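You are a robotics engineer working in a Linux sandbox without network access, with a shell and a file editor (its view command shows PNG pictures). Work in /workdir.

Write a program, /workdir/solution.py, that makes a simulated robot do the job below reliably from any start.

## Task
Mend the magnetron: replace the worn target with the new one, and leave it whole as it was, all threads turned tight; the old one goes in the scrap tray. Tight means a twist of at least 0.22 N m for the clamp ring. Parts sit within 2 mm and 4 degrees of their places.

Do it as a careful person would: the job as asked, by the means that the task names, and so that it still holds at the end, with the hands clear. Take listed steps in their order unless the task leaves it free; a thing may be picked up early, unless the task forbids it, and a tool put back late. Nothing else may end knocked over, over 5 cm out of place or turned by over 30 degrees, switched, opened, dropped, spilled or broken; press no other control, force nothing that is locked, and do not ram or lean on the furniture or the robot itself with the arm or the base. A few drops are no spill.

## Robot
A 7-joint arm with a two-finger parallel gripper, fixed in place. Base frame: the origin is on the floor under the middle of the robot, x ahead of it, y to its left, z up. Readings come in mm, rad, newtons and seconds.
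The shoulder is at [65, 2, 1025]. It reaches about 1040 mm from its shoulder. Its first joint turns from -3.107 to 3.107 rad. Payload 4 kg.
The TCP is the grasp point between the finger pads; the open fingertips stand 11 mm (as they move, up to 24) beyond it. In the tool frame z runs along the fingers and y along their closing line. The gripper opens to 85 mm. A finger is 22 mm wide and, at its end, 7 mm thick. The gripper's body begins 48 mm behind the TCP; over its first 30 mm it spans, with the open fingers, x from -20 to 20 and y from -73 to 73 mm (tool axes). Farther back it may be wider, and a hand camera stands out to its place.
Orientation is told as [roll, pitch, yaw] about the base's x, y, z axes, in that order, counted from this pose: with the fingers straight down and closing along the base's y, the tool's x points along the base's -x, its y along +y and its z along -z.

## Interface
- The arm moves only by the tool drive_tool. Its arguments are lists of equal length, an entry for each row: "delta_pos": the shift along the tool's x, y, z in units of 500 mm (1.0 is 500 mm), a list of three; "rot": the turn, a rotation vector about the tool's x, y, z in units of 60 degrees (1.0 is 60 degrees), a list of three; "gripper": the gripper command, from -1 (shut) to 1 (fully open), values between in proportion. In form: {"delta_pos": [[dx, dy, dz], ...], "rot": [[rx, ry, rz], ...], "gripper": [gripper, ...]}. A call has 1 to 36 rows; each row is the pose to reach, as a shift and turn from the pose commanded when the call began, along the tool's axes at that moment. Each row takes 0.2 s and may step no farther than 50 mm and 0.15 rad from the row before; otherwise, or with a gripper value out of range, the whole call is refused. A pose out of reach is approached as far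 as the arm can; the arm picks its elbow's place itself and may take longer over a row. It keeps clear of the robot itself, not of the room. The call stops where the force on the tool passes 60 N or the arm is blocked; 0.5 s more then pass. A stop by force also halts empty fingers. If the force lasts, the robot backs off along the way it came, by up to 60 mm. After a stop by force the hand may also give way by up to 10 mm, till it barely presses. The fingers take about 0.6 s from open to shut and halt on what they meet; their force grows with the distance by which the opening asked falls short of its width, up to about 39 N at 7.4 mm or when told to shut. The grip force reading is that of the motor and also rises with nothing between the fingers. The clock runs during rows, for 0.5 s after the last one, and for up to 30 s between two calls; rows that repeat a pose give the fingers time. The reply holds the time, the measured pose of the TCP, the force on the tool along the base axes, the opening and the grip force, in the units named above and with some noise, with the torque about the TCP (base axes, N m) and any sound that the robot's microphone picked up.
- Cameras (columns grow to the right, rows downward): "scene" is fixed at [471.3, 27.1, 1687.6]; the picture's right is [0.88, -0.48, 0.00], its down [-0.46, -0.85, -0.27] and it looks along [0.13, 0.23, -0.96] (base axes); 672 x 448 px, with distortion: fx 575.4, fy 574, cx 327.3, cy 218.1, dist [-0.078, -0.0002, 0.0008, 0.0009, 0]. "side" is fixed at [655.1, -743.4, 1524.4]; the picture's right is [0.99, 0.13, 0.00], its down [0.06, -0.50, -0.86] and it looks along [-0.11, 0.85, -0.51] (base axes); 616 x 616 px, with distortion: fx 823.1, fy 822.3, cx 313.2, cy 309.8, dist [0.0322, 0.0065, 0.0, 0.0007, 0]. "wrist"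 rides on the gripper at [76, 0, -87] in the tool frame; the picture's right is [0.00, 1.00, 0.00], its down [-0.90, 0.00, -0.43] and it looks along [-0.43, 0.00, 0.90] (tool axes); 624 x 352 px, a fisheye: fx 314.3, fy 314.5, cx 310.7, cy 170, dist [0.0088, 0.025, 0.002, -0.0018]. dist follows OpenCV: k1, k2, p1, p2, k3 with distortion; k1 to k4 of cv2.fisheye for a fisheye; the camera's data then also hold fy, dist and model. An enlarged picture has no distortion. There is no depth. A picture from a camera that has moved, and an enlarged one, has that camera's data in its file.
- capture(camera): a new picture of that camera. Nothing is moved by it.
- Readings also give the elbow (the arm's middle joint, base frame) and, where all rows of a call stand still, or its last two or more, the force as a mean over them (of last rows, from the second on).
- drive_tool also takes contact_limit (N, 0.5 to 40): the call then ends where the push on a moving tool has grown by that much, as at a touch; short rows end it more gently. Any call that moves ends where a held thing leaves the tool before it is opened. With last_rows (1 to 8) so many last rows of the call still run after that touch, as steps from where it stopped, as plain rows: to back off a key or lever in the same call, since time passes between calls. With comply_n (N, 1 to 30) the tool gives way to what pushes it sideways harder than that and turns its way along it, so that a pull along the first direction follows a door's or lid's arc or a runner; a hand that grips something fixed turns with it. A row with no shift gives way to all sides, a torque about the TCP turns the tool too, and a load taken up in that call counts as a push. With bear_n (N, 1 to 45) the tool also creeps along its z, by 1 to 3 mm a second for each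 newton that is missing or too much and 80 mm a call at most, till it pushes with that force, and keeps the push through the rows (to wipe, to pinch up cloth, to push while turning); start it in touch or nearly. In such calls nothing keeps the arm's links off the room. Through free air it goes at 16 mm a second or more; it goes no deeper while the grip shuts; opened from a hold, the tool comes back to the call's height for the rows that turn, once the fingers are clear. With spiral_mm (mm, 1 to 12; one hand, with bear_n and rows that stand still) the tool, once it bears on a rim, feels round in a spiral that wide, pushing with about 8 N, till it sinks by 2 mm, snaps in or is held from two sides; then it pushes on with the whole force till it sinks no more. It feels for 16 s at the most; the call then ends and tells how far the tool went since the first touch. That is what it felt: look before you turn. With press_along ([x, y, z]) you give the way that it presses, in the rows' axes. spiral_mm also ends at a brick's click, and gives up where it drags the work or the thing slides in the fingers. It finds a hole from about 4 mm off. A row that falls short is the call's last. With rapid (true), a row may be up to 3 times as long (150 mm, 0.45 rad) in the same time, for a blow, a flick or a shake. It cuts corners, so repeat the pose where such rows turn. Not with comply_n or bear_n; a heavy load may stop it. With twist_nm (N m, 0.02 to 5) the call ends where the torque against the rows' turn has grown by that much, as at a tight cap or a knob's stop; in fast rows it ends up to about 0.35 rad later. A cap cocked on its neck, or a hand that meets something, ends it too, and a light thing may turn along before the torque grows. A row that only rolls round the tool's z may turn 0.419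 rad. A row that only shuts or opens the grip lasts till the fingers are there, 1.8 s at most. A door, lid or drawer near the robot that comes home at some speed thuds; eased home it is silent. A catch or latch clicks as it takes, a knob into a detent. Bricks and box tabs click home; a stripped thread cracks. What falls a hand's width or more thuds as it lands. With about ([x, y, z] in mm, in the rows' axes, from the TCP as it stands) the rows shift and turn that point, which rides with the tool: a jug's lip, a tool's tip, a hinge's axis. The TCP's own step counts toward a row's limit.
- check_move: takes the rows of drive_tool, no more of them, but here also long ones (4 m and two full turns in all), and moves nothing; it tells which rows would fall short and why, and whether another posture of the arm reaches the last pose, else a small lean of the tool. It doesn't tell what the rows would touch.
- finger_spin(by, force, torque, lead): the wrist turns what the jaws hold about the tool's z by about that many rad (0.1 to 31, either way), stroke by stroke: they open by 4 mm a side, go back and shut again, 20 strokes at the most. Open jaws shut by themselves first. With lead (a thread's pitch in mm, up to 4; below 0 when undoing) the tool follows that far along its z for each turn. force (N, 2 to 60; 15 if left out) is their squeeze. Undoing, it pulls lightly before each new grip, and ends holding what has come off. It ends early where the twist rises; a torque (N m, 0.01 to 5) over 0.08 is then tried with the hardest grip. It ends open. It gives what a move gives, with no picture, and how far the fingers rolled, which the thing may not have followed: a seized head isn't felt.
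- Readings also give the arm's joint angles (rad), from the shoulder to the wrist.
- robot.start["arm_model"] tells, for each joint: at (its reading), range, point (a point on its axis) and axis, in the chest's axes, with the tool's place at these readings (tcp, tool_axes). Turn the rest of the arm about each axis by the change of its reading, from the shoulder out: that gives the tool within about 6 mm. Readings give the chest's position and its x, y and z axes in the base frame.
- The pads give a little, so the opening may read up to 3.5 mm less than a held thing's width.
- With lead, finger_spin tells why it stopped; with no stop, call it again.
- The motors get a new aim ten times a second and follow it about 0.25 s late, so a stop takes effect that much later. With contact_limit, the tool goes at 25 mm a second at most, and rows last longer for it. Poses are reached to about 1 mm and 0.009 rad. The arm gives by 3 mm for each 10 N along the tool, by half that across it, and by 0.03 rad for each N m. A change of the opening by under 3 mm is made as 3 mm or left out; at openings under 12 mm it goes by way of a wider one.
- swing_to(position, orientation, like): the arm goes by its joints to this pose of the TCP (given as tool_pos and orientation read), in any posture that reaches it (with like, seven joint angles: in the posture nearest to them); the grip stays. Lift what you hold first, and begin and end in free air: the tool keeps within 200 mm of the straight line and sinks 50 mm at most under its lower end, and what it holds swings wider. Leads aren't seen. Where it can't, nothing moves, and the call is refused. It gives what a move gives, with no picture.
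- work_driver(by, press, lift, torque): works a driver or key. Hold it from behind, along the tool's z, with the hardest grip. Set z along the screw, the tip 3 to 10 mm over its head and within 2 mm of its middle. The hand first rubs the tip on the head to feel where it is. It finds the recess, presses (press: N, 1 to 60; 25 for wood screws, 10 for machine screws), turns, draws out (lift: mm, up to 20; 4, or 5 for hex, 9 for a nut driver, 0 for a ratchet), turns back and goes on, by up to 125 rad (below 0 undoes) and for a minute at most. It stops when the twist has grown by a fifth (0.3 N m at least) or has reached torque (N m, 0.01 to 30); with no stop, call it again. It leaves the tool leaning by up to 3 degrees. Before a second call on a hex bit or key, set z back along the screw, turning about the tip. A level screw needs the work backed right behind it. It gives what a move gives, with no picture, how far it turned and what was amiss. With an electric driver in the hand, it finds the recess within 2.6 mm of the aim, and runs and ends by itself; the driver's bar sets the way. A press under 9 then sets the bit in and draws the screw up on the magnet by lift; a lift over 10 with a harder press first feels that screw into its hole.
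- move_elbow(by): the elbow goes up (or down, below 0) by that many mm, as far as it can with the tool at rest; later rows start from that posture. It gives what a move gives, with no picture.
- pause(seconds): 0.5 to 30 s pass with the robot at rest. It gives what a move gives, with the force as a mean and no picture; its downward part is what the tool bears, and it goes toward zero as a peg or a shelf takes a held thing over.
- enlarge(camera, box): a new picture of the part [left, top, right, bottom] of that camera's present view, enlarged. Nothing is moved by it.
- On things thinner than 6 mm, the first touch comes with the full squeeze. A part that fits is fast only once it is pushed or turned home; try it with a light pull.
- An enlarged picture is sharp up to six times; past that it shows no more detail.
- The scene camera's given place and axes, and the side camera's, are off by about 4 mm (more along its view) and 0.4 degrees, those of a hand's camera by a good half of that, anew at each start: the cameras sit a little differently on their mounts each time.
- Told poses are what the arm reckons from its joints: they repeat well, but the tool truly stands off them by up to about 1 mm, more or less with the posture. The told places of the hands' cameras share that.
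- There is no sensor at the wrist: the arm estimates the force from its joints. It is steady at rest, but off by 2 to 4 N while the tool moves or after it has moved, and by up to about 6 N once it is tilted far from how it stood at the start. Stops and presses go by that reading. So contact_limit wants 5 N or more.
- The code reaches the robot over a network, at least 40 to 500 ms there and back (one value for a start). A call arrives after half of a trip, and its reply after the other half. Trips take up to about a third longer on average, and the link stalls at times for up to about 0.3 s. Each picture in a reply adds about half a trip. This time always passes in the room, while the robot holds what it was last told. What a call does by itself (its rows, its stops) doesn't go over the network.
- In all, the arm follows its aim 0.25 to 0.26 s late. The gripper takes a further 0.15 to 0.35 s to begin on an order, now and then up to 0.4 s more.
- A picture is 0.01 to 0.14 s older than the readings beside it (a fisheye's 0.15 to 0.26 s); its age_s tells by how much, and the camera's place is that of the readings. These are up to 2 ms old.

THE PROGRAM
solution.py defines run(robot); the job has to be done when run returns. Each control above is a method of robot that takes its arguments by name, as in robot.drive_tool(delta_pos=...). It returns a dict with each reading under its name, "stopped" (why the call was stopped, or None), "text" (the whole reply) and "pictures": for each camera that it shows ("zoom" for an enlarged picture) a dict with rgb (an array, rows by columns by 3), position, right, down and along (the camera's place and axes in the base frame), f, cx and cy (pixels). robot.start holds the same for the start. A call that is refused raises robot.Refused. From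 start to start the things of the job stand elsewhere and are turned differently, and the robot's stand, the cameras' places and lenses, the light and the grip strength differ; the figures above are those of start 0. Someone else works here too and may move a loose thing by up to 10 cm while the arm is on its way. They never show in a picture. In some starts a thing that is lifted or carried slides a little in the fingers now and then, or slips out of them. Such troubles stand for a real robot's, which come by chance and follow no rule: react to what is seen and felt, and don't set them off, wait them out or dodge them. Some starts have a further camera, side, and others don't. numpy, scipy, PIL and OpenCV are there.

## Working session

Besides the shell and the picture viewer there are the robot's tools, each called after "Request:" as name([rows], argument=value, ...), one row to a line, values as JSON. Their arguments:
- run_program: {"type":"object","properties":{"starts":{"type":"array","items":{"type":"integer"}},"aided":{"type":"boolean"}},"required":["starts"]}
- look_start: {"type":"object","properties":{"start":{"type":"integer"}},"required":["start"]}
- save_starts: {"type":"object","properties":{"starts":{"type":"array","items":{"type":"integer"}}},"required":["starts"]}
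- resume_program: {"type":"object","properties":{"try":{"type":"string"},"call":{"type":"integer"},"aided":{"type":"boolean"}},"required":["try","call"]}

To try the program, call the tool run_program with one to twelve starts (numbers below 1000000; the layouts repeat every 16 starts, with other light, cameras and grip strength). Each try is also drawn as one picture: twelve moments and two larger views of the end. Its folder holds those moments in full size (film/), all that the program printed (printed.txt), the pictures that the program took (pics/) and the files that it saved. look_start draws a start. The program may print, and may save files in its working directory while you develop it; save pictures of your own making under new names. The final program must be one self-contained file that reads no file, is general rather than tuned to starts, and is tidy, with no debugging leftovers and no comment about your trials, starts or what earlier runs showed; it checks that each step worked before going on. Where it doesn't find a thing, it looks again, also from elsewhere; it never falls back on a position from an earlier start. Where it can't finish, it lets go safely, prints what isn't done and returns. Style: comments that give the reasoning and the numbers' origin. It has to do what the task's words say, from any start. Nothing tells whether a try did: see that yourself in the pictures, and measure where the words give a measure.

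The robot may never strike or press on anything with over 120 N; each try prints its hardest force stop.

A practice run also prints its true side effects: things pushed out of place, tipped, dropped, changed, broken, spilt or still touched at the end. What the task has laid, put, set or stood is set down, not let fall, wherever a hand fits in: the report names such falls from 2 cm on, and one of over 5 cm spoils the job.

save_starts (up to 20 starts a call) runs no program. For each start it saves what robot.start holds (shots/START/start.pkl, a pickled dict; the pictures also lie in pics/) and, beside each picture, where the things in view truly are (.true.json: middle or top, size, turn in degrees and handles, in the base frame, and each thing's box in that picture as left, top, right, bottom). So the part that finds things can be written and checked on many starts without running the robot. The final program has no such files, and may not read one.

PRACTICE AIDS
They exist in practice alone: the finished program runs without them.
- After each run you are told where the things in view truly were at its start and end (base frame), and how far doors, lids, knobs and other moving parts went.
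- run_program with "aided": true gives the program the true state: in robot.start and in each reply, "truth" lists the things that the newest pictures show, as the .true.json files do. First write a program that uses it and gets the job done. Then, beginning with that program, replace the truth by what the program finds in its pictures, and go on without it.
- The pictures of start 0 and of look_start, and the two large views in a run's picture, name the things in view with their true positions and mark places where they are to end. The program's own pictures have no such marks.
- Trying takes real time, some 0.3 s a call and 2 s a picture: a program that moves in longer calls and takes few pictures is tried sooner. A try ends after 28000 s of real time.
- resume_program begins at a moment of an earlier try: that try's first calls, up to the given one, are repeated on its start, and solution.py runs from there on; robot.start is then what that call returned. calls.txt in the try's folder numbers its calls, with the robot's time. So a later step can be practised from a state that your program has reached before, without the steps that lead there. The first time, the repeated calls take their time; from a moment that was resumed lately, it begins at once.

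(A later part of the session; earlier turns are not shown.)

```bash
cd /workdir && wc -l src/*.py && cat build.sh && cat src/a_head.py src/d_arm.py
```

```text
   35 src/a_head.py
  337 src/b_fit.py
   91 src/c_parts.py
  242 src/d_arm.py
  142 src/e_bench.py
  346 src/f_find.py
  458 src/g_job.py
 1651 total
#!/bin/bash
# build.sh [dev [chaos-seed]]
cd /workdir; cat src/[a-z]_*.py > solution.py
[ "$1" = dev ] && sed "s/^CHAOS = 0/CHAOS = ${2:-0}/" dev/hooks.py >> solution.py
python3 -c "
import ast;ast.parse(open('solution.py').read())" && wc -l solution.py; python3 -m pyflakes solution.py 2>/dev/null | head
"""Replaces the worn target of a sputter magnetron.

The dust cover, the shield and the clamp ring come off and are stood on free bench, the worn target goes in the
scrap tray, and all goes back over the new target. Every part is a turned one, so one method finds each of them in
any pose: its edges are fitted to the hand camera's pictures. Every step is a loop of look, grip, carry and set
down that ends only when a look shows the part where it belongs; that also deals with slips and moved things.

Lengths are in mm, angles in rad, forces in N. A part's pose is its foot (the middle of its lowest face as it
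sits in the magnetron) and its axis.
"""
import contextlib
import itertools

import cv2
import numpy as np
from scipy import ndimage
from scipy.spatial.distance import cdist
from scipy.spatial.transform import Rotation

UP = np.array([0.0, 0.0, 1.0])
BENCH = 740.0       # nominal height of the bench; a touch on the magnetron gives the true one


class Trouble(Exception):
    """A step went wrong in a way that a new look and a new go may put right."""


class Slipped(Trouble):
    """What the fingers held has left them."""


class Stuck(Exception):
    """The job can't go on."""


# ---------------------------------------------------------------------------------------------
# The arm and the cameras
# ---------------------------------------------------------------------------------------------

DOWN = np.diag([-1.0, 1.0, -1.0])       # the tool's axes (columns) at zero roll, pitch and yaw
REACH = 715                             # of the wrist from the shoulder: 735 with a straight elbow
WRIST = 310                             # from the TCP back to the wrist's middle


def sweep(start, end, step, laps=0):
    """Poses from one to the other: the tool's z swings the short way, and it rolls with so many laps added."""
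    (pos, axes), (end_pos, end_axes) = start, end
    swing = swing_between(axes[:, 2], end_axes[:, 2])
    rest = (turn(swing) @ axes).T @ end_axes
    roll = np.arctan2(rest[1, 0], rest[0, 0]) + 2 * np.pi * laps
    count = int(max(np.linalg.norm(end_pos - pos) / step, np.hypot(np.linalg.norm(swing), roll) / 0.14)) + 1
    return [(pos + (end_pos - pos) * f, turn(swing * f) @ axes @ turn([0, 0, roll * f]))
            for f in np.arange(1, count + 1) / count]


class Arm:
    """Moves the tool in the base frame. Rows count from the pose last commanded, so that is kept as the aim."""

    def __init__(self, robot):
        self.robot, self.readings = robot, robot.start
        self.aim = self.pos, self.axes
        self.opening = min(self.gap, 85)
        self.held_width = None      # of the thing in the fingers
        self.heard = ""
        model, chest = robot.start["arm_model"], np.array(robot.start["chest axes"])
        self.pivots = robot.start["chest position"] + np.array(model["point"]) @ chest
        self.joint_axes = unit(np.array(model["axis"]) @ chest)
        self.home = np.array(model["at"]), self.pos, self.axes
        self.limits = np.array(model["range"])
        self.shoulder = np.array([*self.pivots[0, :2], self.pivots[1, 2]])

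    pos = property(lambda self: np.array(self.readings["tool_pos"], float))
    axes = property(lambda self: Rotation.from_euler("xyz", self.readings["orientation"]).as_matrix() @ DOWN)
    joints = property(lambda self: np.array(self.readings["joint angles"], float))
    force = property(lambda self: np.array(self.readings["force"], float))
    gap = property(lambda self: self.readings["finger_gap"])

    def bearing(self, point):
        return np.arctan2(*(point[:2] - self.shoulder[:2])[::-1])

    def last_joint(self, pos, yaw):
        """Its reading with the fingers down and the elbow up: zero where the camera is on the far side."""
        return (yaw - self.bearing(pos)) % (2 * np.pi) - np.pi

    def reaches(self, pos, axes):
        return np.linalg.norm(pos - WRIST * axes[:, 2] - self.shoulder) < REACH

    def within_reach(self, pos, axes=DOWN):
        """The place nearest to that one, at its height, that the tool reaches."""
        pos = np.array(pos, float)
        while not self.reaches(pos, axes) and np.linalg.norm((self.shoulder - pos)[:2]) > 250:
            pos[:2] += 10 * unit((self.shoulder - pos)[:2])
        return pos

    def kinematics(self, joints):
        """The TCP, the tool's axes, the Jacobian and the elbow."""
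        at, tcp, tool = self.home
        rot, shift, pivots, axes = np.eye(3), np.zeros(3), [], []
        for pivot, axis, step in zip(self.pivots, self.joint_axes, turn(self.joint_axes * (joints - at)[:, None])):
            pivots.append(rot @ pivot + shift)
            axes.append(rot @ axis)
            rot, shift = rot @ step, shift + rot @ (pivot - step @ pivot)
        tcp = rot @ tcp + shift
        return tcp, rot @ tool, np.hstack([np.cross(axes, tcp - pivots) / WRIST, axes]).T, pivots[3]

    def can_follow(self, poses, clearance):
        """Whether the joints stay off their ends and the forearm clear of things. The arm moves its joints as little
        as it can; driven against the end of one, it would swing its elbow far down, towards the bench."""
        joints = self.joints
        low, high = np.minimum(self.limits[:, 0] + 0.2, joints - 0.05), np.maximum(self.limits[:, 1] - 0.2, joints + 0.05)
        girth = 55 * np.array(directions(np.pi, 0.8))
        lowest = min(self.readings["elbow"][2] - 20, self.shoulder[2] + 80)
        for pos, axes in poses:
            for _ in range(3):
                tcp, tool, jacobian, elbow = self.kinematics(joints)
                miss = np.concatenate([(pos - tcp) / WRIST, Rotation.from_matrix(axes @ tool.T).as_rotvec()])
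                joints += jacobian.T @ np.linalg.solve(jacobian @ jacobian.T + 1e-4 * np.eye(6), miss)
            forearm = np.linspace(pos - WRIST * axes[:, 2], elbow, 6)[1:, None] + girth
            if np.abs(miss).max() > 0.01 or np.any(joints < low) or np.any(joints > high) or elbow[2] < lowest \
                    or clearance.lack(forearm) > 0:
                return False
        return True

    def take(self, reply):
        self.readings = reply
        self.heard += str(reply.get("heard", ""))
        if "commanded pose is now the measured" in reply["text"] or "out of reach" in reply["text"]:
            self.aim = self.pos, self.axes
        if self.held_width and (self.gap < self.held_width - 7 or "left the tool" in reply["text"]):
            self.held_width = None
            raise Slipped("it slipped out of the fingers")
        return reply["stopped"]

    def drive(self, poses, **options):
        """One call; gives why it stopped, if it did."""
        pos, axes = self.aim
        reply = self.robot.drive_tool(
            delta_pos=[(axes.T @ (p - pos) / 500).tolist() for p, _ in poses],
            rot=[(Rotation.from_matrix(axes.T @ r).as_rotvec() / (np.pi / 3)).tolist() for _, r in poses],
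            gripper=[self.opening / 42.5 - 1] * len(poses), **options)
        self.readings, self.aim = reply, poses[-1]
        if "on the row's line" in reply["text"]:
            got, asked = (np.concatenate([p - pos, 100 * Rotation.from_matrix(r @ axes.T).as_rotvec()])
                          for p, r in ((self.pos, self.axes), self.aim))
            got = asked * (got @ asked) / (asked @ asked + 1e-9)
            self.aim = pos + got[:3], turn(got[3:] / 100) @ axes
        elif reply["stopped"]:
            self.aim = self.pos, self.axes
        return self.take(reply)

    def follow(self, poses, **options):
        """Twenty rows turn by less than half a turn, so their rotation vectors don't wrap."""
        for first in range(0, len(poses), 20):
            stopped = self.drive(poses[first:first + 20], **options)
            if stopped:
                return stopped
        return None

    def move(self, poses):
        """Through free air; the last pose is repeated, so that the arm is at rest for the next picture."""
        stopped = self.follow(poses + poses[-1:])
        miss = np.linalg.norm(self.pos - poses[-1][0])
        if miss > 2.5 and abs(self.force[2]) < 6:       # more than friction explains: the aim is out of step
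            self.aim = self.pos, self.aim[1]
        if stopped or miss > 8:
            raise Trouble(f"the arm didn't get there ({stopped or 'it fell short'})")

    def line(self, pos, axes=None, step=8):
        self.move(sweep(self.aim, (np.array(pos, float), self.aim[1] if axes is None else axes), step))

    def settle(self, pos, axes):
        """Friction leaves the tool up to a mm off its aim. Taking out all of that at once would overshoot."""
        self.line(pos, axes)
        for _ in range(3):
            miss, twist = self.pos - pos, Rotation.from_matrix(self.axes @ axes.T).as_rotvec()
            if np.abs(miss).max() < 0.45 and np.abs(twist).max() < 0.008:
                break
            self.aim = pos + 0.7 * miss, turn(0.7 * twist) @ axes
            self.line(pos, axes)

    def feel(self, pos, force=7, step=4):
        """Goes straight on till it touches something; says whether it did. The arm gives and lags, so a touch shows
        only if the way leads some 10 mm farther. The force reading jumps by some newtons as the arm moves, so it
        counts only if a second go gets no farther."""
        axes, touch = self.aim[1], None
        while self.follow(sweep(self.aim, (pos, axes), step if touch is None else 2), contact_limit=force):
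            if touch is not None and np.linalg.norm(self.pos - touch) < 1:
                return True
            touch = self.pos
        return False

    def bear(self, force, rows, **options):
        """Pushes straight down with that force, and eases off again. The arm has given by 0.3 to 0.7 mm a newton."""
        self.drive([self.aim] * rows, bear_n=force, press_along=(self.aim[1].T @ -UP).tolist(), **options)
        height = self.pos[2]
        for _ in range(12):
            if self.force[2] < 2.5 or self.pos[2] > height + 1.5:
                break
            self.strain(np.clip(0.35 * self.force[2], 1.5, 9))
        self.aim = self.pos, self.aim[1]

    def strain(self, up):
        """Moves the aim up, or down, though the tool may be held where it is; gives by how much it stays behind."""
        self.follow(sweep(self.aim, (self.aim[0] + UP * up, self.aim[1]), 3))
        return self.aim[0][2] - self.pos[2]

    def roll(self, by, step=0.18, advance=0.0, **options):
        """Turns the tool about its z, and moves it along that. Rolled faster, the arm swings its elbow to keep up."""
        pos, axes = self.aim
        count = int(abs(by) / step) + 1
        poses = [(pos + axes[:, 2] * advance * f, axes @ turn([0, 0, by * f])) for f in np.arange(1, count + 1) / count]
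        rows = min(int(2.8 / step), 36)
        return any(self.drive(poses[first:first + rows], **options) for first in range(0, count, rows))

    def fingers(self, gap):
        self.held_width, self.opening = None, min(gap, 85)
        self.drive([self.aim])

    def grip(self, width):
        """Shuts the fingers with their full force. The pads give by up to 3.5 mm."""
        self.fingers(0)
        if not width - 4.5 < self.gap < width + 3:
            raise Trouble(f"the fingers shut to {self.gap:.0f} mm, not to {width:.0f}")
        self.held_width = width

    def swing(self, pos, yaw):
        """To a pose with the fingers down and the elbow up."""
        like = [float(self.bearing(pos)), 0.3, 0.0, 1.5, 0.0, 1.3, float(self.last_joint(pos, yaw))]
        self.take(self.robot.swing_to(position=pos.tolist(), orientation=[0.0, 0.0, float(yaw)], like=like))
        self.aim = pos, turn(UP * yaw) @ DOWN

    def raise_elbow(self):
        """The third joint is at zero where the elbow is highest."""
        if abs(self.joints[2]) > 0.6:
            self.take(self.robot.move_elbow(by=400))


class Cameras:
    """Gives views with the hand camera's true mount, and with the robot itself masked out."""

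    def __init__(self, robot, arm):
        self.robot, self.arm = robot, arm
        self.lens = View(robot.start["pictures"]["wrist"])      # as a camera in the tool's frame
        self.lens.eye, self.lens.axes = arm.axes.T @ (self.lens.eye - arm.pos), self.lens.axes @ arm.axes
        self.shift, self.twist = np.zeros(3), np.zeros(3)       # how the hand camera sits off its told place
        self.scene_eye = np.array(robot.start["pictures"]["scene"]["position"])
        self.scene_shift = np.zeros(3)
        self.wood = {"wrist": WOOD, "scene": WOOD}

    def from_hand(self, picture):
        view, pos, axes = View(picture, self.wood["wrist"]), self.arm.pos, self.arm.axes
        view.eye, view.axes = view.eye + axes @ self.shift, view.axes @ turn(axes @ self.twist).T
        for box in hand_boxes(self.arm.gap)[:7]:
            view.outline(pos + box @ axes.T, view.hidden)
        return view

    def wide(self):
        return self.from_hand(self.robot.capture(camera="wrist")["pictures"]["wrist"])

    def close(self, point, radius):
        """So many mm round a point, enlarged; by six at the most, which is as far as the picture stays sharp."""
        point = self.arm.axes.T @ (point - self.arm.pos)
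        half = np.clip(radius * self.lens.f[0] / np.linalg.norm(point - self.lens.eye),
                       self.lens.size[0] / 12, self.lens.size[1] / 2).astype(int)
        middle = np.clip(self.lens.project(point), half, self.lens.size - half).astype(int)
        box = [*(middle - half).tolist(), *(middle + half).tolist()]
        return self.from_hand(self.robot.enlarge(camera="wrist", box=box)["pictures"]["zoom"])

    def scene(self):
        view, arm = View(self.robot.capture(camera="scene")["pictures"]["scene"], self.wood["scene"]), self.arm
        view.eye = view.eye + self.scene_shift
        chain = [arm.shoulder, np.array(arm.readings["elbow"]), arm.pos - WRIST * arm.axes[:, 2], arm.pos + 50 * UP]
        for ends, radius in zip(zip(chain, chain[1:]), (75, 70, 100)):
            view.outline(np.concatenate([end + radius * np.array(directions(np.pi, 0.5)) for end in ends]), view.hidden)
        return view
```

```bash
cd /workdir && cat src/g_job.py
```

```text
# ---------------------------------------------------------------------------------------------
# Taking and setting down
# ---------------------------------------------------------------------------------------------

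SPINS = [turn(UP * a) for a in np.radians(np.arange(0, 360, 15))]
SPARE = 13      # the fingers open so much wider than a part
LEAN = 1.1      # of the hand at the most; beyond that, the wrist comes too near the bench


def pitched(pitch):
    """The tool's axes, leant about its closing line so that the camera goes up."""
    return turn([0, pitch, 0]) @ DOWN


def lean_cost(lean):
    """It grows with the square, so that a turn is shared between taking a part and setting it down."""
    return 16 * lean**2


def release_tilts(part):
    """Costs and tilts to let a part go at: so small that it falls on its foot, or else flat on its side or its top."""
    tilts = [*np.arange(0, part.topples - 0.08, np.pi / 36), np.pi / 2, np.pi]
    return [(25 * tilt + 30 * (tilt > part.topples), sign * tilt) for tilt in tilts for sign in (1, -1)]


def straight_grips(part):
    """Grips from above, in the part's frame (closing along y): cost, the TCP and the tool's axes. The fingers'
    lowest corner keeps its height however they lean."""
    for pitch in np.radians([0, 8, -8, 16, -16, 24, -24, 32, -32]):
        axes = pitched(pitch)
        tips = UP * (part.tips + 11 * abs(np.sin(pitch)))
        yield 25 * abs(pitch), tips - axes[:, 2] * fingertip(part.width), axes


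def turning_grips(part):
    """Grips on the widest wall from any side, for a part that lies. The hand can only lean so far, and has to stay
    clear of the bench; the nearer to upright that lets the part be set down, the better is the grip."""
    solid, length = part.solid, np.ptp(part.solid.belt)
    line, width = UP * np.linspace(*solid.belt, 21)[:, None], 2 * solid.radius
    tip, hand = fingertip(width), np.concatenate([hand_points(width), hand_points(width + SPARE)])
    costs, tilts = np.transpose(release_tilts(part))
    ups = np.column_stack([-np.sin(tilts), 0 * tilts, np.cos(tilts)])       # at each tilt, in the part's frame
    floors = np.array([solid.lowest(up) for up in ups]) + 1.5
    pitches = np.radians(np.arange(-175, 181, 5))
    for pitch, at, aside, depth in itertools.product(pitches, line[4:17:3], (0, 7, -7, 9.5, -9.5), (1.5, 5, 12)):
        axes = pitched(pitch)
        pos = at - axes @ [aside, 0, tip - depth]
        x, _, z = ((line - pos) @ axes).T
        share = np.mean((abs(x) < 10.5) & (z < tip - 0.5) & (z > tip - 35))      # of the wall that the pads cover
        if share > min(0.6, 12 / length):
            leans = np.arccos(np.cos(pitch + tilts))
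            possible = (leans < LEAN) & (((pos + hand @ axes.T) @ ups.T).min(0) > floors)
            if possible.any():
                yield (costs + lean_cost(leans))[possible].min() + 15 * (1 - share), pos, axes


class Handling(Workplace):

    def ranked(self, poses, width, lifted=None):
        """Of poses (cost, TCP, axes) with the fingers on something that wide, the best one for each way of holding
        the hand, in order. The hand needs 2 mm of room; 9 mm are better, and so are little lean and little roll."""
        arm, tight, roomy = self.arm, self.clearance(2, lifted), self.clearance(9, lifted)
        hand, kept = np.concatenate([hand_points(width), hand_points(width + SPARE)]), {}
        for cost, pos, axes in sorted(poses, key=lambda pose: pose[0]):
            lean, last = np.arccos(min(-axes[2, 2], 1)), arm.last_joint(pos, np.arctan2(-axes[0, 1], axes[1, 1]))
            cost += lean_cost(lean) + 0.5 * abs(last - arm.joints[6]) + 20 * max(abs(last) - 2.3, 0)
            key = tuple(np.round(axes.ravel(), 1))
            best = kept.get(key, [np.inf])[0]
            if cost < best and lean < LEAN and arm.reaches(pos, axes):
                points = pos + hand @ axes.T
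                if tight.lack(points) < -0.8:
                    cost += np.clip(roomy.lack(points), 0, 12)
                    if cost < best:
                        kept[key] = cost, pos, axes
        return [entry[1:] for entry in sorted(kept.values(), key=lambda entry: entry[0])]

    def grip_poses(self, part, grips, width):
        frame = turn(swing_between(UP, part.axis)) if part.axis[2] > -0.99 else np.column_stack([*across(part.axis), part.axis])
        # On a tilted part, two of the spins lay the closing line level.
        level = frame.T @ unit(np.cross(UP, part.axis) + 1e-6)
        frame = frame @ turn(UP * np.arctan2(-level[0], level[1]))
        spins = [frame @ spin for spin in SPINS]
        poses = [(cost, part.foot + spin @ pos, spin @ axes) for cost, pos, axes in grips
                 for spin in spins if -spin[2] @ axes[:, 2] > np.cos(LEAN)]
        return self.ranked(poses, width, part)

    def reach_round(self, part):
        """Puts the open fingers round a part; gives the width there, and whether it is a grip to fit it with."""
        arm, seated = self.arm, self.on_seat(part, part.play)
        if seated:      # the magnetron's axis is known better than one look tells it
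            part.foot, part.axis = np.array([*self.base[:2], max(part.foot[2], self.seat(part)[2])]), UP
        clearance, over = self.clearance(), part.solid.height - part.tips + 12
        width = part.width
        poses = self.grip_poses(part, straight_grips(part), width)
        straight = any(self.route(*pose, clearance, over) for pose in poses[:60])
        if not straight:
            width = 2 * part.solid.radius
            poses = self.grip_poses(part, turning_grips(part), width)
        pos, axes = self.travel(poses, clearance, over)
        arm.fingers(width + SPARE)
        # The way in runs along the pads, and begins with the fingers 12 mm over the part.
        way = unit(UP - axes[:, 1] * axes[2, 1])
        top = (part.foot + part.solid.surface(part.axis))[:, 2].max()
        start = pos + way * (top + 12 - (pos + hand_points(width + SPARE) @ axes.T)[:, 2].min()) / way[2]
        arm.line([*start[:2], max(start[2], arm.aim[0][2])])
        self.lower(start)
        arm.settle(start, axes)
        # A last look, in case it has been moved meanwhile. One view tells depth and tilt less well than two did.
        foot, _, found = fit(*part.pose, [self.cameras.close(part.middle, 50)], 1.5,
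                             np.diag([0, 0, 300, 1e5, 1e5, 1e5]), self.known(part))
        if found < SURE - 0.1 or np.linalg.norm(foot - part.foot) > 3:
            raise Trouble(f"the {part.name} isn't where it was")
        if not seated:
            pos, part.foot = pos + foot - part.foot, foot
        self.lower(pos + way)
        arm.settle(pos, axes)
        return width, straight

    def take_hold(self, part, width):
        arm = self.arm
        foot, axis = arm.axes.T @ (part.foot - arm.pos), arm.axes.T @ part.axis
        part.put = False
        arm.grip(width)
        self.held, self.in_hand = part, (foot * [1, 0, 1], unit(axis * [1, 0, 1]))      # the pads centre it

    def pull_out(self):
        """Slowly, for the push fits. They take up to 40 N, under which the arm gives by up to 28 mm."""
        if all(self.arm.strain(up) > 3 for up in (14, 9, 9, 9)):
            self.arm.strain(-41)
            self.held = None
            raise Trouble("it doesn't come off")

    def held_pose(self):
        return self.arm.pos + self.arm.axes @ self.in_hand[0], self.arm.axes @ self.in_hand[1]

    def look_in_hand(self):
        """The part may have slid or swung between the pads; says whether it has, by much."""
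        arm, part = self.arm, self.held
        foot, axis = self.held_pose()
        view = self.cameras.close(foot + axis * part.solid.height / 2 - 5 * UP, 52)
        best = fit(part.solid, foot, axis, [view], 1.5)
        if best[2] < 0.65 or np.linalg.norm(best[0] - foot) > 2:
            middle, (x, y, z) = foot + axis * part.solid.height / 2, arm.axes.T
            places = np.array([middle + a * x + b * z for a in range(-10, 11) for b in range(-6, 22)])
            axes = [turn(y * swing) @ axis for swing in np.arange(-0.6, 0.61, 0.1)]
            guesses = search(part.solid, [view], [(a, places - a * part.solid.height / 2) for a in axes], count=3)
            best = max([best] + [fit(part.solid, *guess, [view], 1.5) for guess in guesses], key=lambda result: result[2])
        if best[2] > SURE:
            self.in_hand = arm.axes.T @ (best[0] - arm.pos), arm.axes.T @ best[1]
        return best[2] > SURE and (np.linalg.norm(best[0] - foot) > 4 or angle(best[1], axis) > 0.12)

    def let_go(self):
        """Opens the fingers and takes them straight out, along the pads."""
        arm, part = self.arm, self.held
        part.foot, part.axis = self.held_pose()
        self.held = None
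        arm.fingers(arm.gap + SPARE)
        way = unit(UP - arm.axes[:, 1] * arm.axes[2, 1])
        arm.line(arm.aim[0] + way * (part.solid.height + 15))

    def carry(self, spot, tilts):
        """Takes the held part over a spot, and gives the place of the TCP at which it would touch down there. tilts
        are pairs of a cost and a tilt about the closing line."""
        arm, solid = self.arm, self.held.solid
        foot, axis = self.in_hand
        poses, pitch = [], np.arctan2(-axis[0], -axis[2])
        for (cost, tilt), spin in itertools.product(tilts, SPINS):
            axes = spin @ pitched(pitch + tilt)
            axes = turn(swing_between(axes @ axis, spin @ [np.sin(tilt), 0, np.cos(tilt)])) @ axes
            up = axes @ axis
            pos = spot - [*up[:2] * solid.height / 2, solid.lowest(up)] - axes @ foot
            # The fingers come down to within a mm of the post, which the map is too coarse to tell.
            poses.append((cost, pos + UP * 3, axes))
        return self.travel(self.ranked(poses, arm.gap), self.clearance(), 8)[0] - UP * 3

    def set_down(self, find_spot, tilts):
        """find_spot gives the point to set the held part on. It is asked again after a look from just over that
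        point, since the tray may have been moved, or something put in the way."""
        arm, spot = self.arm, find_spot(None)
        for _ in range(5):
            pos = self.carry(spot, tilts)
            if self.look_in_hand():
                continue
            self.bench.update([self.wide_with_load()], self.known())
            spot, before = find_spot(spot), spot
            if np.linalg.norm(spot - before) < 8 and arm.pos[2] > pos[2] + 35:
                arm.line(pos + UP * 25, step=12)
                self.bench.update([self.wide_with_load()], self.known())
                spot = find_spot(spot)
            if np.linalg.norm(spot - before) < 8:
                if not arm.feel(pos - UP * 16):
                    raise Trouble("I feel nothing under it")
                return self.let_go()
        raise Trouble("it doesn't come to rest")

    def wide_with_load(self):
        view, (foot, axis) = self.cameras.wide(), self.held_pose()
        for wall in self.held.solid.wall_points(axis):
            view.outline(foot + 1.1 * wall, view.hidden)
        return view

    def free_spot(self, chosen=None):
        """Bare wood near the magnetron. The open fingers need 50 mm from a part's middle, and their links more; a
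        part that isn't upright needs room for a leaning hand."""
        bench, out = self.bench, np.linalg.norm((self.bench.grid - self.arm.shoulder)[..., :2], axis=-1)
        heights = bench.heights(self.known())
        room = ndimage.distance_transform_edt(abs(heights - self.base[2]) < 4) * CELL
        for part in self.parts:
            if part.foot is not None and part is not self.held:
                room = np.minimum(room, np.linalg.norm((bench.grid - part.middle)[..., :2], axis=-1) - 45)
        if chosen is not None and room[bench.cells(chosen)] > 45:
            return chosen
        need, farthest = (62, 660) if self.held_pose()[1][2] > 0.8 else (85, 580)
        cost = bench.out + 4 * np.maximum(need - room, 0) + 2 * np.maximum(out - farthest + 40, 0)
        cost[(out < 300) | (out > 680) | (room < 36)] = np.inf
        if np.isinf(cost.min()):
            raise Trouble("I see no room on the bench")
        return bench.grid[np.unravel_index(cost.argmin(), cost.shape)]

    def tray_spot(self, chosen=None):
        if self.bench.tray is None:
            raise Trouble("the scrap tray isn't where it was")
        return self.bench.tray[0]


# ---------------------------------------------------------------------------------------------
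# The job
# ---------------------------------------------------------------------------------------------

PITCH = 1 / (2 * np.pi)     # of the ring's thread, in mm for each rad; it is on by three turns
STROKE = 4.2                # of the hand's roll, about the middle of the last joint's 6.1 rad
TIGHT = 0.22                # N m
GOES = 12                   # at each step


class Repair(Handling):

    def persist(self, name, go):
        """Has one go after another, till one says that the step is done."""
        for _ in range(GOES):
            try:
                if go():
                    return
            except (Trouble, self.arm.robot.Refused) as trouble:
                print(f"{name}: {trouble}")
                with contextlib.suppress(Trouble, self.arm.robot.Refused):
                    self.recover()
        raise Stuck(f"I can't {name}")

    def recover(self):
        """Empties the hand and takes it clear. What it holds is set down on free bench, or else right where it is."""
        arm, part = self.arm, self.held
        ways = [lambda: self.set_down(self.free_spot, release_tilts(part)),
                lambda: arm.feel(np.array([*arm.aim[0][:2], self.base[2]])) and self.let_go()]
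        for way in ways:
            if arm.held_width and self.held:
                with contextlib.suppress(Trouble, arm.robot.Refused):
                    way()
        if self.held:
            # It has slipped. It is likeliest to be right under the hand, once it has come to rest.
            self.held, part.axis = None, UP
            part.foot = np.array([*self.held_pose()[0][:2], self.base[2]])
            if np.linalg.norm(part.foot - self.base) < 12:
                part.foot = self.seat(part)
            arm.fingers(part.width + SPARE)
            arm.take(arm.robot.pause(seconds=3))
        elif arm.opening == 0:
            arm.fingers(arm.gap + SPARE)
        arm.line(arm.aim[0] + UP * np.clip(BENCH + LOOK_HEIGHT - arm.pos[2], 0, 40))

    def pick(self, part):
        """Says whether the part is now held so that it can be fitted. Else it has been stood up, to be taken anew."""
        width, straight = self.reach_round(part)
        self.take_hold(part, width)
        self.pull_out()
        self.look_in_hand()
        if not straight and part is not self.parts[3]:
            self.set_down(self.free_spot, release_tilts(part))
            return False
        return True

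    # -- Taking apart

    def park(self, part):
        self.locate(part)
        if part.put and np.linalg.norm((part.foot - self.base)[:2]) > 80:
            return True
        if part is self.parts[2] and self.on_seat(part, part.play):
            self.unscrew(part)
        elif not self.pick(part):
            return False
        self.set_down(self.free_spot, [(0, 0.0)])
        part.put = True
        return False

    def scrap(self, part):
        self.locate(part)
        if self.bench.tray is None:
            self.find_tray()
        if part.put and self.bench.beyond_tray(part.middle) < -12 and part.middle[2] < self.base[2] + TRAY_RIM:
            return True
        self.pick(part)
        # Any way up will do, and the hand may lean to reach the tray.
        flat = 0 if self.held_pose()[1][2] > 0 else np.pi
        self.set_down(self.tray_spot, [(20 * abs(t), flat + t) for t in np.radians([0, 10, -10, 20, -20, 30, -30, 50, -50, 70, -70])])
        part.put = True
        return False

    def find_tray(self):
        self.stand_back()
        self.bench.find_tray([self.cameras.scene()], self.known())
        for yaw in (*SIDES, -np.pi, -0.7):
            if self.bench.tray is None:
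                self.hover(self.base, yaw, 270)
                self.bench.update([self.cameras.wide()], self.known())
        self.tray_spot()

    def straddle(self, part, joint, gap, tips):
        """Puts the fingers, so far open and so far down the part, on the magnetron's axis."""
        arm = self.arm
        self.hover(self.base, joint - np.pi)
        arm.fingers(gap)
        pos = np.array([*self.base[:2], part.foot[2] + tips + fingertip(min(gap, part.width))])
        axes = arm.aim[1]
        self.lower(pos + UP * 2)
        arm.settle(pos, axes)

    def unscrew(self, ring):
        """Turns the ring under a steady pull of about 10 N, which takes it off as the thread runs out."""
        arm = self.arm
        self.straddle(ring, -STROKE / 2, ring.width + SPARE, ring.tips)
        for _ in range(8):      # three turns take five strokes
            self.take_hold(ring, ring.width)
            arm.strain(3.5)
            for _ in range(3):
                arm.roll(-STROKE / 3, advance=-STROKE / 3 * PITCH)
                if arm.aim[0][2] - arm.pos[2] < 1.3:
                    return self.pull_out()
            arm.strain(-3.5)
            ring.foot, self.held = self.held_pose()[0], None
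            arm.fingers(ring.width + SPARE)
            arm.roll(STROKE)
        raise Trouble("it doesn't come off its thread")

    # -- Putting together

    def insert(self, part):
        """Lets go only once the part has gone down on its seat."""
        arm, seat = self.arm, self.seat(part)
        arm.heard = ""
        for _ in range(4):
            self.carry(seat, [(0, 0.0)])
            if self.look_in_hand():
                continue
            foot, axis = self.in_hand
            axes = turn(swing_between(arm.aim[1] @ axis, UP)) @ arm.aim[1]
            home = seat - axes @ foot
            arm.settle(np.array([*home[:2], arm.aim[0][2]]), axes)
            arm.feel(arm.aim[0] - UP * (arm.pos[2] - home[2] + 10), step=3)
            if arm.pos[2] - home[2] > part.play - 0.5:
                arm.bear(8, 10, spiral_mm=3)
            if arm.pos[2] - home[2] < part.play - 0.5:
                return self.let_go()
            self.pull_out()
        raise Trouble("it doesn't go on its seat")

    def press(self, part):
        """The fingertips bear on the part's top face. A push fit takes up to 45 N, more than a grip would hold."""
        arm, face, gap = self.arm, part.solid.belt[1], 2 * part.solid.radius - 19
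        self.straddle(part, 0.0, gap, face + 6)
        if not arm.feel(arm.aim[0] - UP * 20):
            raise Trouble("I don't feel it")
        for force in (20, 33, 45):
            arm.bear(force, 10)
            if "snap" in arm.heard:
                break
        home = "snap" in arm.heard or arm.pos[2] < self.seat(part)[2] + face + fingertip(gap) + 0.6
        arm.strain(10)
        return home

    def tighten(self, ring):
        arm, turned, drag = self.arm, 0.0, []
        self.straddle(ring, STROKE / 2, ring.width + SPARE, ring.tips)
        for _ in range(8):
            arm.grip(ring.width)
            arm.strain(-2)      # about 4 N, so that the thread takes
            stroke = 0.0
            while stroke < STROKE - 0.1:
                before, by = arm.axes, min(STROKE / 3, STROKE - stroke)
                # A stop comes a quarter of a second late, so the last part of the three turns goes slowly.
                stopped = arm.roll(by, 0.13 if turned + stroke + by < 5.6 * np.pi else 0.05, by * PITCH, twist_nm=0.35)
                stroke += max(angle(before[:, 0], arm.axes[:, 0]), 0.05)
                if not stopped:
                    drag.append(arm.readings["torque"][2])
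                    continue
                # On its seat the twist grows by about 0.1 N m with each of these steps, and the fingers slip at 1 N m.
                # A reading is off by up to 0.25 N m, so the mean of three has to show twice what is asked.
                twists = []
                while len(twists) < 3 or len(twists) < 9 and np.mean(twists[-3:]) > 0.1:
                    arm.roll(0.035)
                    stroke += 0.035
                    twists.append(arm.readings["torque"][2] - np.median(drag or [0]))
                    if len(twists) > 2 and np.mean(twists[-3:]) > 2 * TIGHT:
                        turns = (turned + stroke) / (2 * np.pi)
                        print(f"the ring holds {np.mean(twists[-3:]):.2f} N m after {turns:.1f} turns")
                        arm.fingers(ring.width + SPARE)
                        arm.line(arm.aim[0] + UP * 35)
                        return True
            arm.strain(2)
            arm.fingers(ring.width + SPARE)
            arm.roll(-stroke)
            turned += stroke
        arm.line(arm.aim[0] + UP * 35)
        return False

    def refit(self, part, fasten):
        self.locate(part)
        if self.on_seat(part, 2) and (part.fast or fasten is None):
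            return True
        if fasten and self.on_seat(part, part.play) and not part.fast:
            part.fast = fasten(part)
            part.foot, part.axis = self.seat(part), UP
            return False
        if part is self.parts[2] and part.fast and self.on_seat(part, part.play):
            self.unscrew(part)
        elif not self.pick(part):
            return False
        part.fast = False
        self.insert(part)
        return False

    def steps(self):
        cover, shield, ring, worn, new = self.parts
        return [("find the magnetron", self.survey),
                ("find the new target", lambda: self.locate(new)),
                ("take the dust cover off", lambda: self.park(cover)),
                ("take the shield off", lambda: self.park(shield)),
                ("unscrew the clamp ring", lambda: self.park(ring)),
                ("put the worn target in the scrap tray", lambda: self.scrap(worn)),
                ("fit the new target", lambda: self.refit(new, None)),
                ("screw the clamp ring tight", lambda: self.refit(ring, self.tighten)),
                ("press the shield on", lambda: self.refit(shield, self.press)),
                ("press the dust cover on", lambda: self.refit(cover, self.press)),
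                ("see that the worn target is still in the tray", lambda: self.scrap(worn))]


def run(robot):
    repair = Repair(robot)
    steps = repair.steps()
    try:
        while steps:
            repair.persist(*steps[0])
            print("done:", steps.pop(0)[0])
    except Stuck as reason:
        print(f"{reason}. Not done: " + "; ".join(name for name, _ in steps))
    if repair.rest is not None:
        with contextlib.suppress(Trouble, robot.Refused):
            repair.stand_back()
```

```bash
cd /workdir && cat src/c_parts.py src/e_bench.py
```

```text
# ---------------------------------------------------------------------------------------------
# The parts and the hand; sizes as measured in enlarged side views
# ---------------------------------------------------------------------------------------------

class Part:
    """A loose part, and what is known of its whereabouts."""

    def __init__(self, name, solid, seat, play, width, tips, topples, colours, own, faces):
        self.name, self.solid = name, solid
        self.seat = seat            # height of its foot over the bench when it is fitted
        self.play = play            # how far over that it may rest before it is pressed or screwed home
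        self.width = width          # across the wall that is gripped
        self.tips = tips            # how far down the fingertips may go, over the foot
        self.topples = topples      # let go at less tilt than this, it falls back on its foot
        self.colours = colours      # what most of it looks like
        self.own = own              # and what tells it from its surroundings
        self.faces = faces          # flat faces that tell its ends apart: height, radii, and colours
        self.foot = self.axis = None
        self.put = False            # the hand has set it down, rather than lost it
        self.fast = False           # it has been pressed or screwed home

    @property
    def pose(self):
        return self.solid, self.foot, self.axis

    @property
    def middle(self):
        return self.foot + self.axis * self.solid.height / 2


def make_parts():
    """Cover, shield, ring, worn and new target. Chamfers of half a mm are faint: they make no edge of their own."""
    cover = Solid([(0, 0), (17.4, 0), (18.6, 1.2), (18.6, 5), (24.6, 5), (25, 5.4), (25, 7.5), (24.5, 8), (10, 8),
                   (10, 22.5), (8.5, 24), (0, 24)], faint=[(18.6, 1.2), (25, 5.4), (24.5, 8), (10, 8)])
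    shield = Solid([(25.4, 0), (28.5, 0), (28.5, 54.4), (28.15, 54.85), (19.3, 55), (19.3, 53), (25.4, 53)],
                   faint=[(28.5, 54.4), (19.3, 53), (25.4, 53)])
    ring = Solid([(20.3, 0), (24, 0), (24, 22.3), (23.8, 22.7), (17.3, 22.8), (16, 21.5), (16, 20), (20.3, 20)],
                 faint=[(24, 22.3), (16, 21.5), (20.3, 20)])
    under = [(0, 0), (4, 0), (5, 1), (5, 6), (19, 6)]
    worn = Solid(under + [(19, 14), (0, 14)], marks=[(19, 11), (15.3, 14), (5, 14)], faint=[(5, 1)])
    new = Solid(under + [(19, 13.5), (18.65, 14), (0, 14)], marks=[(19, 11)], faint=[(5, 1), (19, 13.5)])
    # The tips stop 2.5 mm over the cover's flange, and 1.5 mm over the post, which is wider than the target on it.
    # The toppling angles are those at which the middle of the mass stands over the rim.
    copper = (6, 7, 18, "orange glare")
    return [Part("dust cover", cover, 90, 4.5, 20, 10.5, 1.43, "red", "red", []),
            Part("shield", shield, 40, 5.5, 57, 27, 0.75, "grey wood glare dark", "grey glare",
                 [(55, 20, 28, "grey glare")]),
            Part("clamp ring", ring, 64, 5.5, 48, 3.5, 1.08, "yellow orange glare wood dark", "yellow",
                 [(22.8, 17.5, 23.5, "yellow glare")]),
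            Part("worn target", worn, 70, 2, 38, 7.5, 1.38, "yellow orange glare grey dark", "yellow orange",
                 [(14, 6, 14.5, "dark grey"), copper]),
            Part("new target", new, 70, 2, 38, 7.5, 1.38, "yellow orange glare dark", "yellow orange",
                 [(14, 0, 18, "yellow glare"), copper])]


# Flange, collar, insulator and threaded post with its bore. They stand on a square plate.
BODY = Solid([(0, 0), (46.2, 0), (46.2, 21.6), (45.9, 22.1), (28.8, 22.2), (28.8, 39.8), (25, 40), (25, 50.3),
              (23.6, 52.1), (19.8, 52.1), (20.1, 74.5), (19.5, 76), (6.25, 76), (5.2, 75), (5.2, 68), (0, 68)],
             faint=[(46.2, 0), (46.2, 21.6), (25, 50.3), (20.1, 74.5), (5.2, 75), (5.2, 68)])
PLATE_HALF, PLATE_TOP = 61, 13      # with the heads of its screws
# All of it with the shield and the cover on.
WHOLE = Solid([(0, 0), (46.2, 0), (46.2, 21.6), (45.9, 22.1), (28.8, 22.2), (28.8, 39.8), (28.5, 40), (28.5, 94.4),
               (28.15, 94.85), (25, 95), (25, 97.5), (24.5, 98), (10, 98), (10, 112.5), (8.5, 114), (0, 114)],
              faint=[(46.2, 0), (46.2, 21.6), (28.5, 40), (28.5, 94.4), (24.5, 98), (10, 98)])
TRAY_HALF, TRAY_FLOOR, TRAY_RIM = np.array([55.0, 42.5]), 4, 20


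def fingertip(gap):
    """How far the tips stand beyond the TCP: they swing on links of 57.5 mm, from 11 mm when open to 24 when shut."""
    return np.sqrt(57.5**2 - (gap / 2 - 5.5) ** 2) - 33


def hand_boxes(gap):
    """Lattices of points in the tool frame: pad, back and links of each finger, then body, wrist and camera."""
    tip, half = fingertip(gap), gap / 2
    boxes = []
    for side in (1, -1):
        boxes += [((-11, 11), (side * half, side * (half + 7)), (tip - 37.5, tip), 4),
                  ((-9, 9), (side * (half + 7), side * (half + 14)), (tip - 37.5, tip - 6.5), 7),
                  ((-20, 20), (side * half, side * (half + 31)), (-60, tip - 35), 12)]
    boxes += [((-20, 20), (-73, 73), (-100, -48), 15), ((-55, 40), (-40, 40), (-130, -80), 20),
              ((-45, 45), (-45, 45), (-310, -130), 30), ((40, 98), (-18, 18), (-120, -78), 15),
              ((45, 80), (-47, 47), (-180, -125), 24)]
    return [np.array(list(itertools.product(*[np.linspace(a, b, int(abs(b - a) / step) + 2) for a, b in spans])))
            for *spans, step in boxes]


def hand_points(gap):
    return np.concatenate(hand_boxes(gap))


# ---------------------------------------------------------------------------------------------
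# A map of the bench round the magnetron
# ---------------------------------------------------------------------------------------------

CELL = 2.0


def plan_grid(middle, half):
    steps = np.arange(-half, half + 1, CELL)
    return np.stack(np.broadcast_arrays(middle[0] + steps[:, None], middle[1] + steps, middle[2]), -1)


def disc(radius):
    steps = np.arange(-int(radius / CELL), int(radius / CELL) + 1) * CELL
    return (np.hypot(steps[:, None], steps) <= radius).astype(np.uint8)


def blobs(weight, radius):
    """High where a round patch of that radius weighs more than what lies about it."""
    inner, outer = (cv2.filter2D(weight.astype(np.float32), -1, d / d.sum()) for d in (disc(radius), disc(2 * radius)))
    return (inner - outer) / 0.75


def peaks(score, least, apart):
    top = (score == ndimage.maximum_filter(score, int(apart / CELL))) & (score > least)
    return sorted(zip(*np.nonzero(top)), key=lambda cell: -score[cell])


def beyond_box(offsets, half, yaw):
    """How far points lie outside a rectangle about the origin (below zero: inside)."""
    return (np.abs(offsets[..., :2] @ turn(UP * yaw)[:2, :2]) - half).max(-1)


class Bench:
    """Where there is bare wood, where the tray is, and how high things may stand."""
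    HALF = 460      # as far round the magnetron as the arm could get at anything

    def __init__(self, base, robot_at):
        self.base = base        # the foot of the magnetron's axis
        self.robot_at = robot_at
        self.grid = plan_grid(base, self.HALF)
        self.out = np.linalg.norm(self.grid - base, axis=-1)
        self.wood, self.seen = np.zeros((2, *self.out.shape), bool)
        self.plate = self.out < PLATE_HALF * 2**0.5
        self.tray = None        # middle of its floor, and yaw
        self.tray_signs = np.zeros(self.out.shape, np.float32)      # 1 where orange was last seen, -1 where wood

    def move_to(self, base):
        """The magnetron's place has been measured better."""
        self.base, self.grid[..., 2] = base, base[2]
        self.out = np.linalg.norm(self.grid - base, axis=-1)

    def cells(self, points):
        index = np.round((points[..., :2] - self.grid[0, 0, :2]) / CELL).astype(int)
        return tuple(np.moveaxis(np.clip(index, 0, len(self.grid) - 1), -1, 0))

    def shown(self, view, height, known):
        """The colours of the cells at that height, and which the view shows at all: not behind a known part, and
        not at so flat an angle that low things would hide much."""
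        points = self.grid + UP * height
        behind = np.zeros_like(view.hidden)
        for solid, foot, axis in known:
            for wall in solid.wall_points(axis):
                view.outline(foot + wall, behind)
        rgb, seen = view.colours(points, cv2.dilate(behind, None))
        return rgb, seen & (unit(view.eye - points)[..., 2] > 0.55)

    def update(self, views, known):
        """Whatever stands on the bench hides some wood behind it, so one view that shows wood is enough."""
        shown = [(*self.shown(view, 0, known), view.wood) for view in views]
        wood = np.any([seen & looks_like("wood", rgb, its_wood) for rgb, seen, its_wood in shown], 0)
        seen = np.any([seen for _, seen, _ in shown], 0)
        self.wood, self.seen = np.where(seen, wood, self.wood), self.seen | seen
        self.find_tray(views, known)

    def fill_in(self, view, known):
        """A coarse view is still good for the places that no other has shown."""
        rgb, seen = self.shown(view, 0, known)
        self.wood |= seen & ~self.seen & looks_like("wood", rgb, view.wood)

    def find_plate(self):
        near = self.out < 100
        squares = [beyond_box(self.grid[near] - self.base, PLATE_HALF, yaw) < 0 for yaw in np.radians(np.arange(0, 90, 2))]
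        self.plate[near] = min(squares, key=lambda square: self.wood[near][square].sum())

    def find_tray(self, views, known):
        """The place of a tray-sized rectangle that holds the most orange and the least wood, at the rim's height."""
        evidence = np.zeros(self.wood.shape, np.float32)
        for view in views:
            rgb, seen = self.shown(view, TRAY_RIM - 4, known)
            evidence += seen * (looks_like("orange", rgb, view.wood) - 1.0 * looks_like("wood", rgb, view.wood))
        self.tray_signs[evidence != 0] = np.sign(evidence[evidence != 0])
        area, patch = 4 * TRAY_HALF.prod() / CELL**2, plan_grid(np.zeros(3), 72)
        best, self.tray = 0.3 * area, None      # its label and what lies in it aren't orange
        for yaw in np.radians(np.arange(0, 180, 5)):
            inside = beyond_box(patch, TRAY_HALF, yaw) < 0
            score = cv2.filter2D(self.tray_signs, -1, inside * np.float32(area / inside.sum()))
            if score.max() > best:
                best = score.max()
                self.tray = self.grid[np.unravel_index(score.argmax(), score.shape)] + UP * TRAY_FLOOR, yaw

    def beyond_tray(self, points):
        return beyond_box(points - self.tray[0], TRAY_HALF, self.tray[1]) if self.tray else np.full(points.shape[:-1], 1e3)

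    def heights(self, known, lifted=None):
        """Of the known things from their shapes. Anything else that isn't wood may be a leaflet, whose face rises
        by 2.2 mm for each mm from its edge, up to 270 mm. lifted is the pose of a part that is left out."""
        tray = self.beyond_tray(self.grid)
        height = np.where(tray < 0, np.where(tray < -6, TRAY_FLOOR, TRAY_RIM), self.plate * float(PLATE_TOP))
        explained = self.wood | self.plate | (tray < 0)
        for pose in known + ([lifted] if lifted else []):
            solid, foot, axis = pose
            top = np.zeros_like(height)
            points = foot + solid.surface(axis, 90)
            np.maximum.at(top, self.cells(points), points[:, 2] - self.base[2])
            top = cv2.morphologyEx(top, cv2.MORPH_CLOSE, disc(3))
            explained |= cv2.dilate(ndimage.binary_fill_holes(top > 0).astype(np.uint8), disc(3)) > 0
            if pose is not lifted:
                height = np.maximum(height, top)
        # Specks of brown on a leaflet or on the floor aren't joined to the bench.
        patches = ndimage.label(cv2.morphologyEx(explained.astype(np.uint8), cv2.MORPH_OPEN, disc(4)))[0]
        explained = patches == patches[self.cells(self.base)]
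        # Before the bench's front edge, which is its nearest, there is only air.
        rim = cv2.convexHull(self.grid[explained][:, :2].astype(np.float32))[:, 0] - self.robot_at
        side = np.roll(rim, -1, 0) - rim
        nearest = rim + side * np.clip(-(rim * side).sum(1) / (side * side).sum(1), 0, 1)[:, None]
        front = min(nearest, key=np.linalg.norm)
        off = (self.grid[..., :2] - self.robot_at - front) @ unit(front) < 0
        unknown = np.minimum(2.2 * CELL * (ndimage.distance_transform_edt(~explained) - 0.5), 270)
        return self.base[2] + np.where(off, -100, np.maximum(height, unknown))


class Clearance:
    """Tells by how much points would have to rise to pass over all that is on the bench, a margin to its side."""

    def __init__(self, bench, heights, margin):
        self.bench, self.heights = bench, cv2.dilate(heights, disc(margin))

    def lack(self, points):
        return (self.heights[self.bench.cells(points)] - points[..., 2]).max()
```

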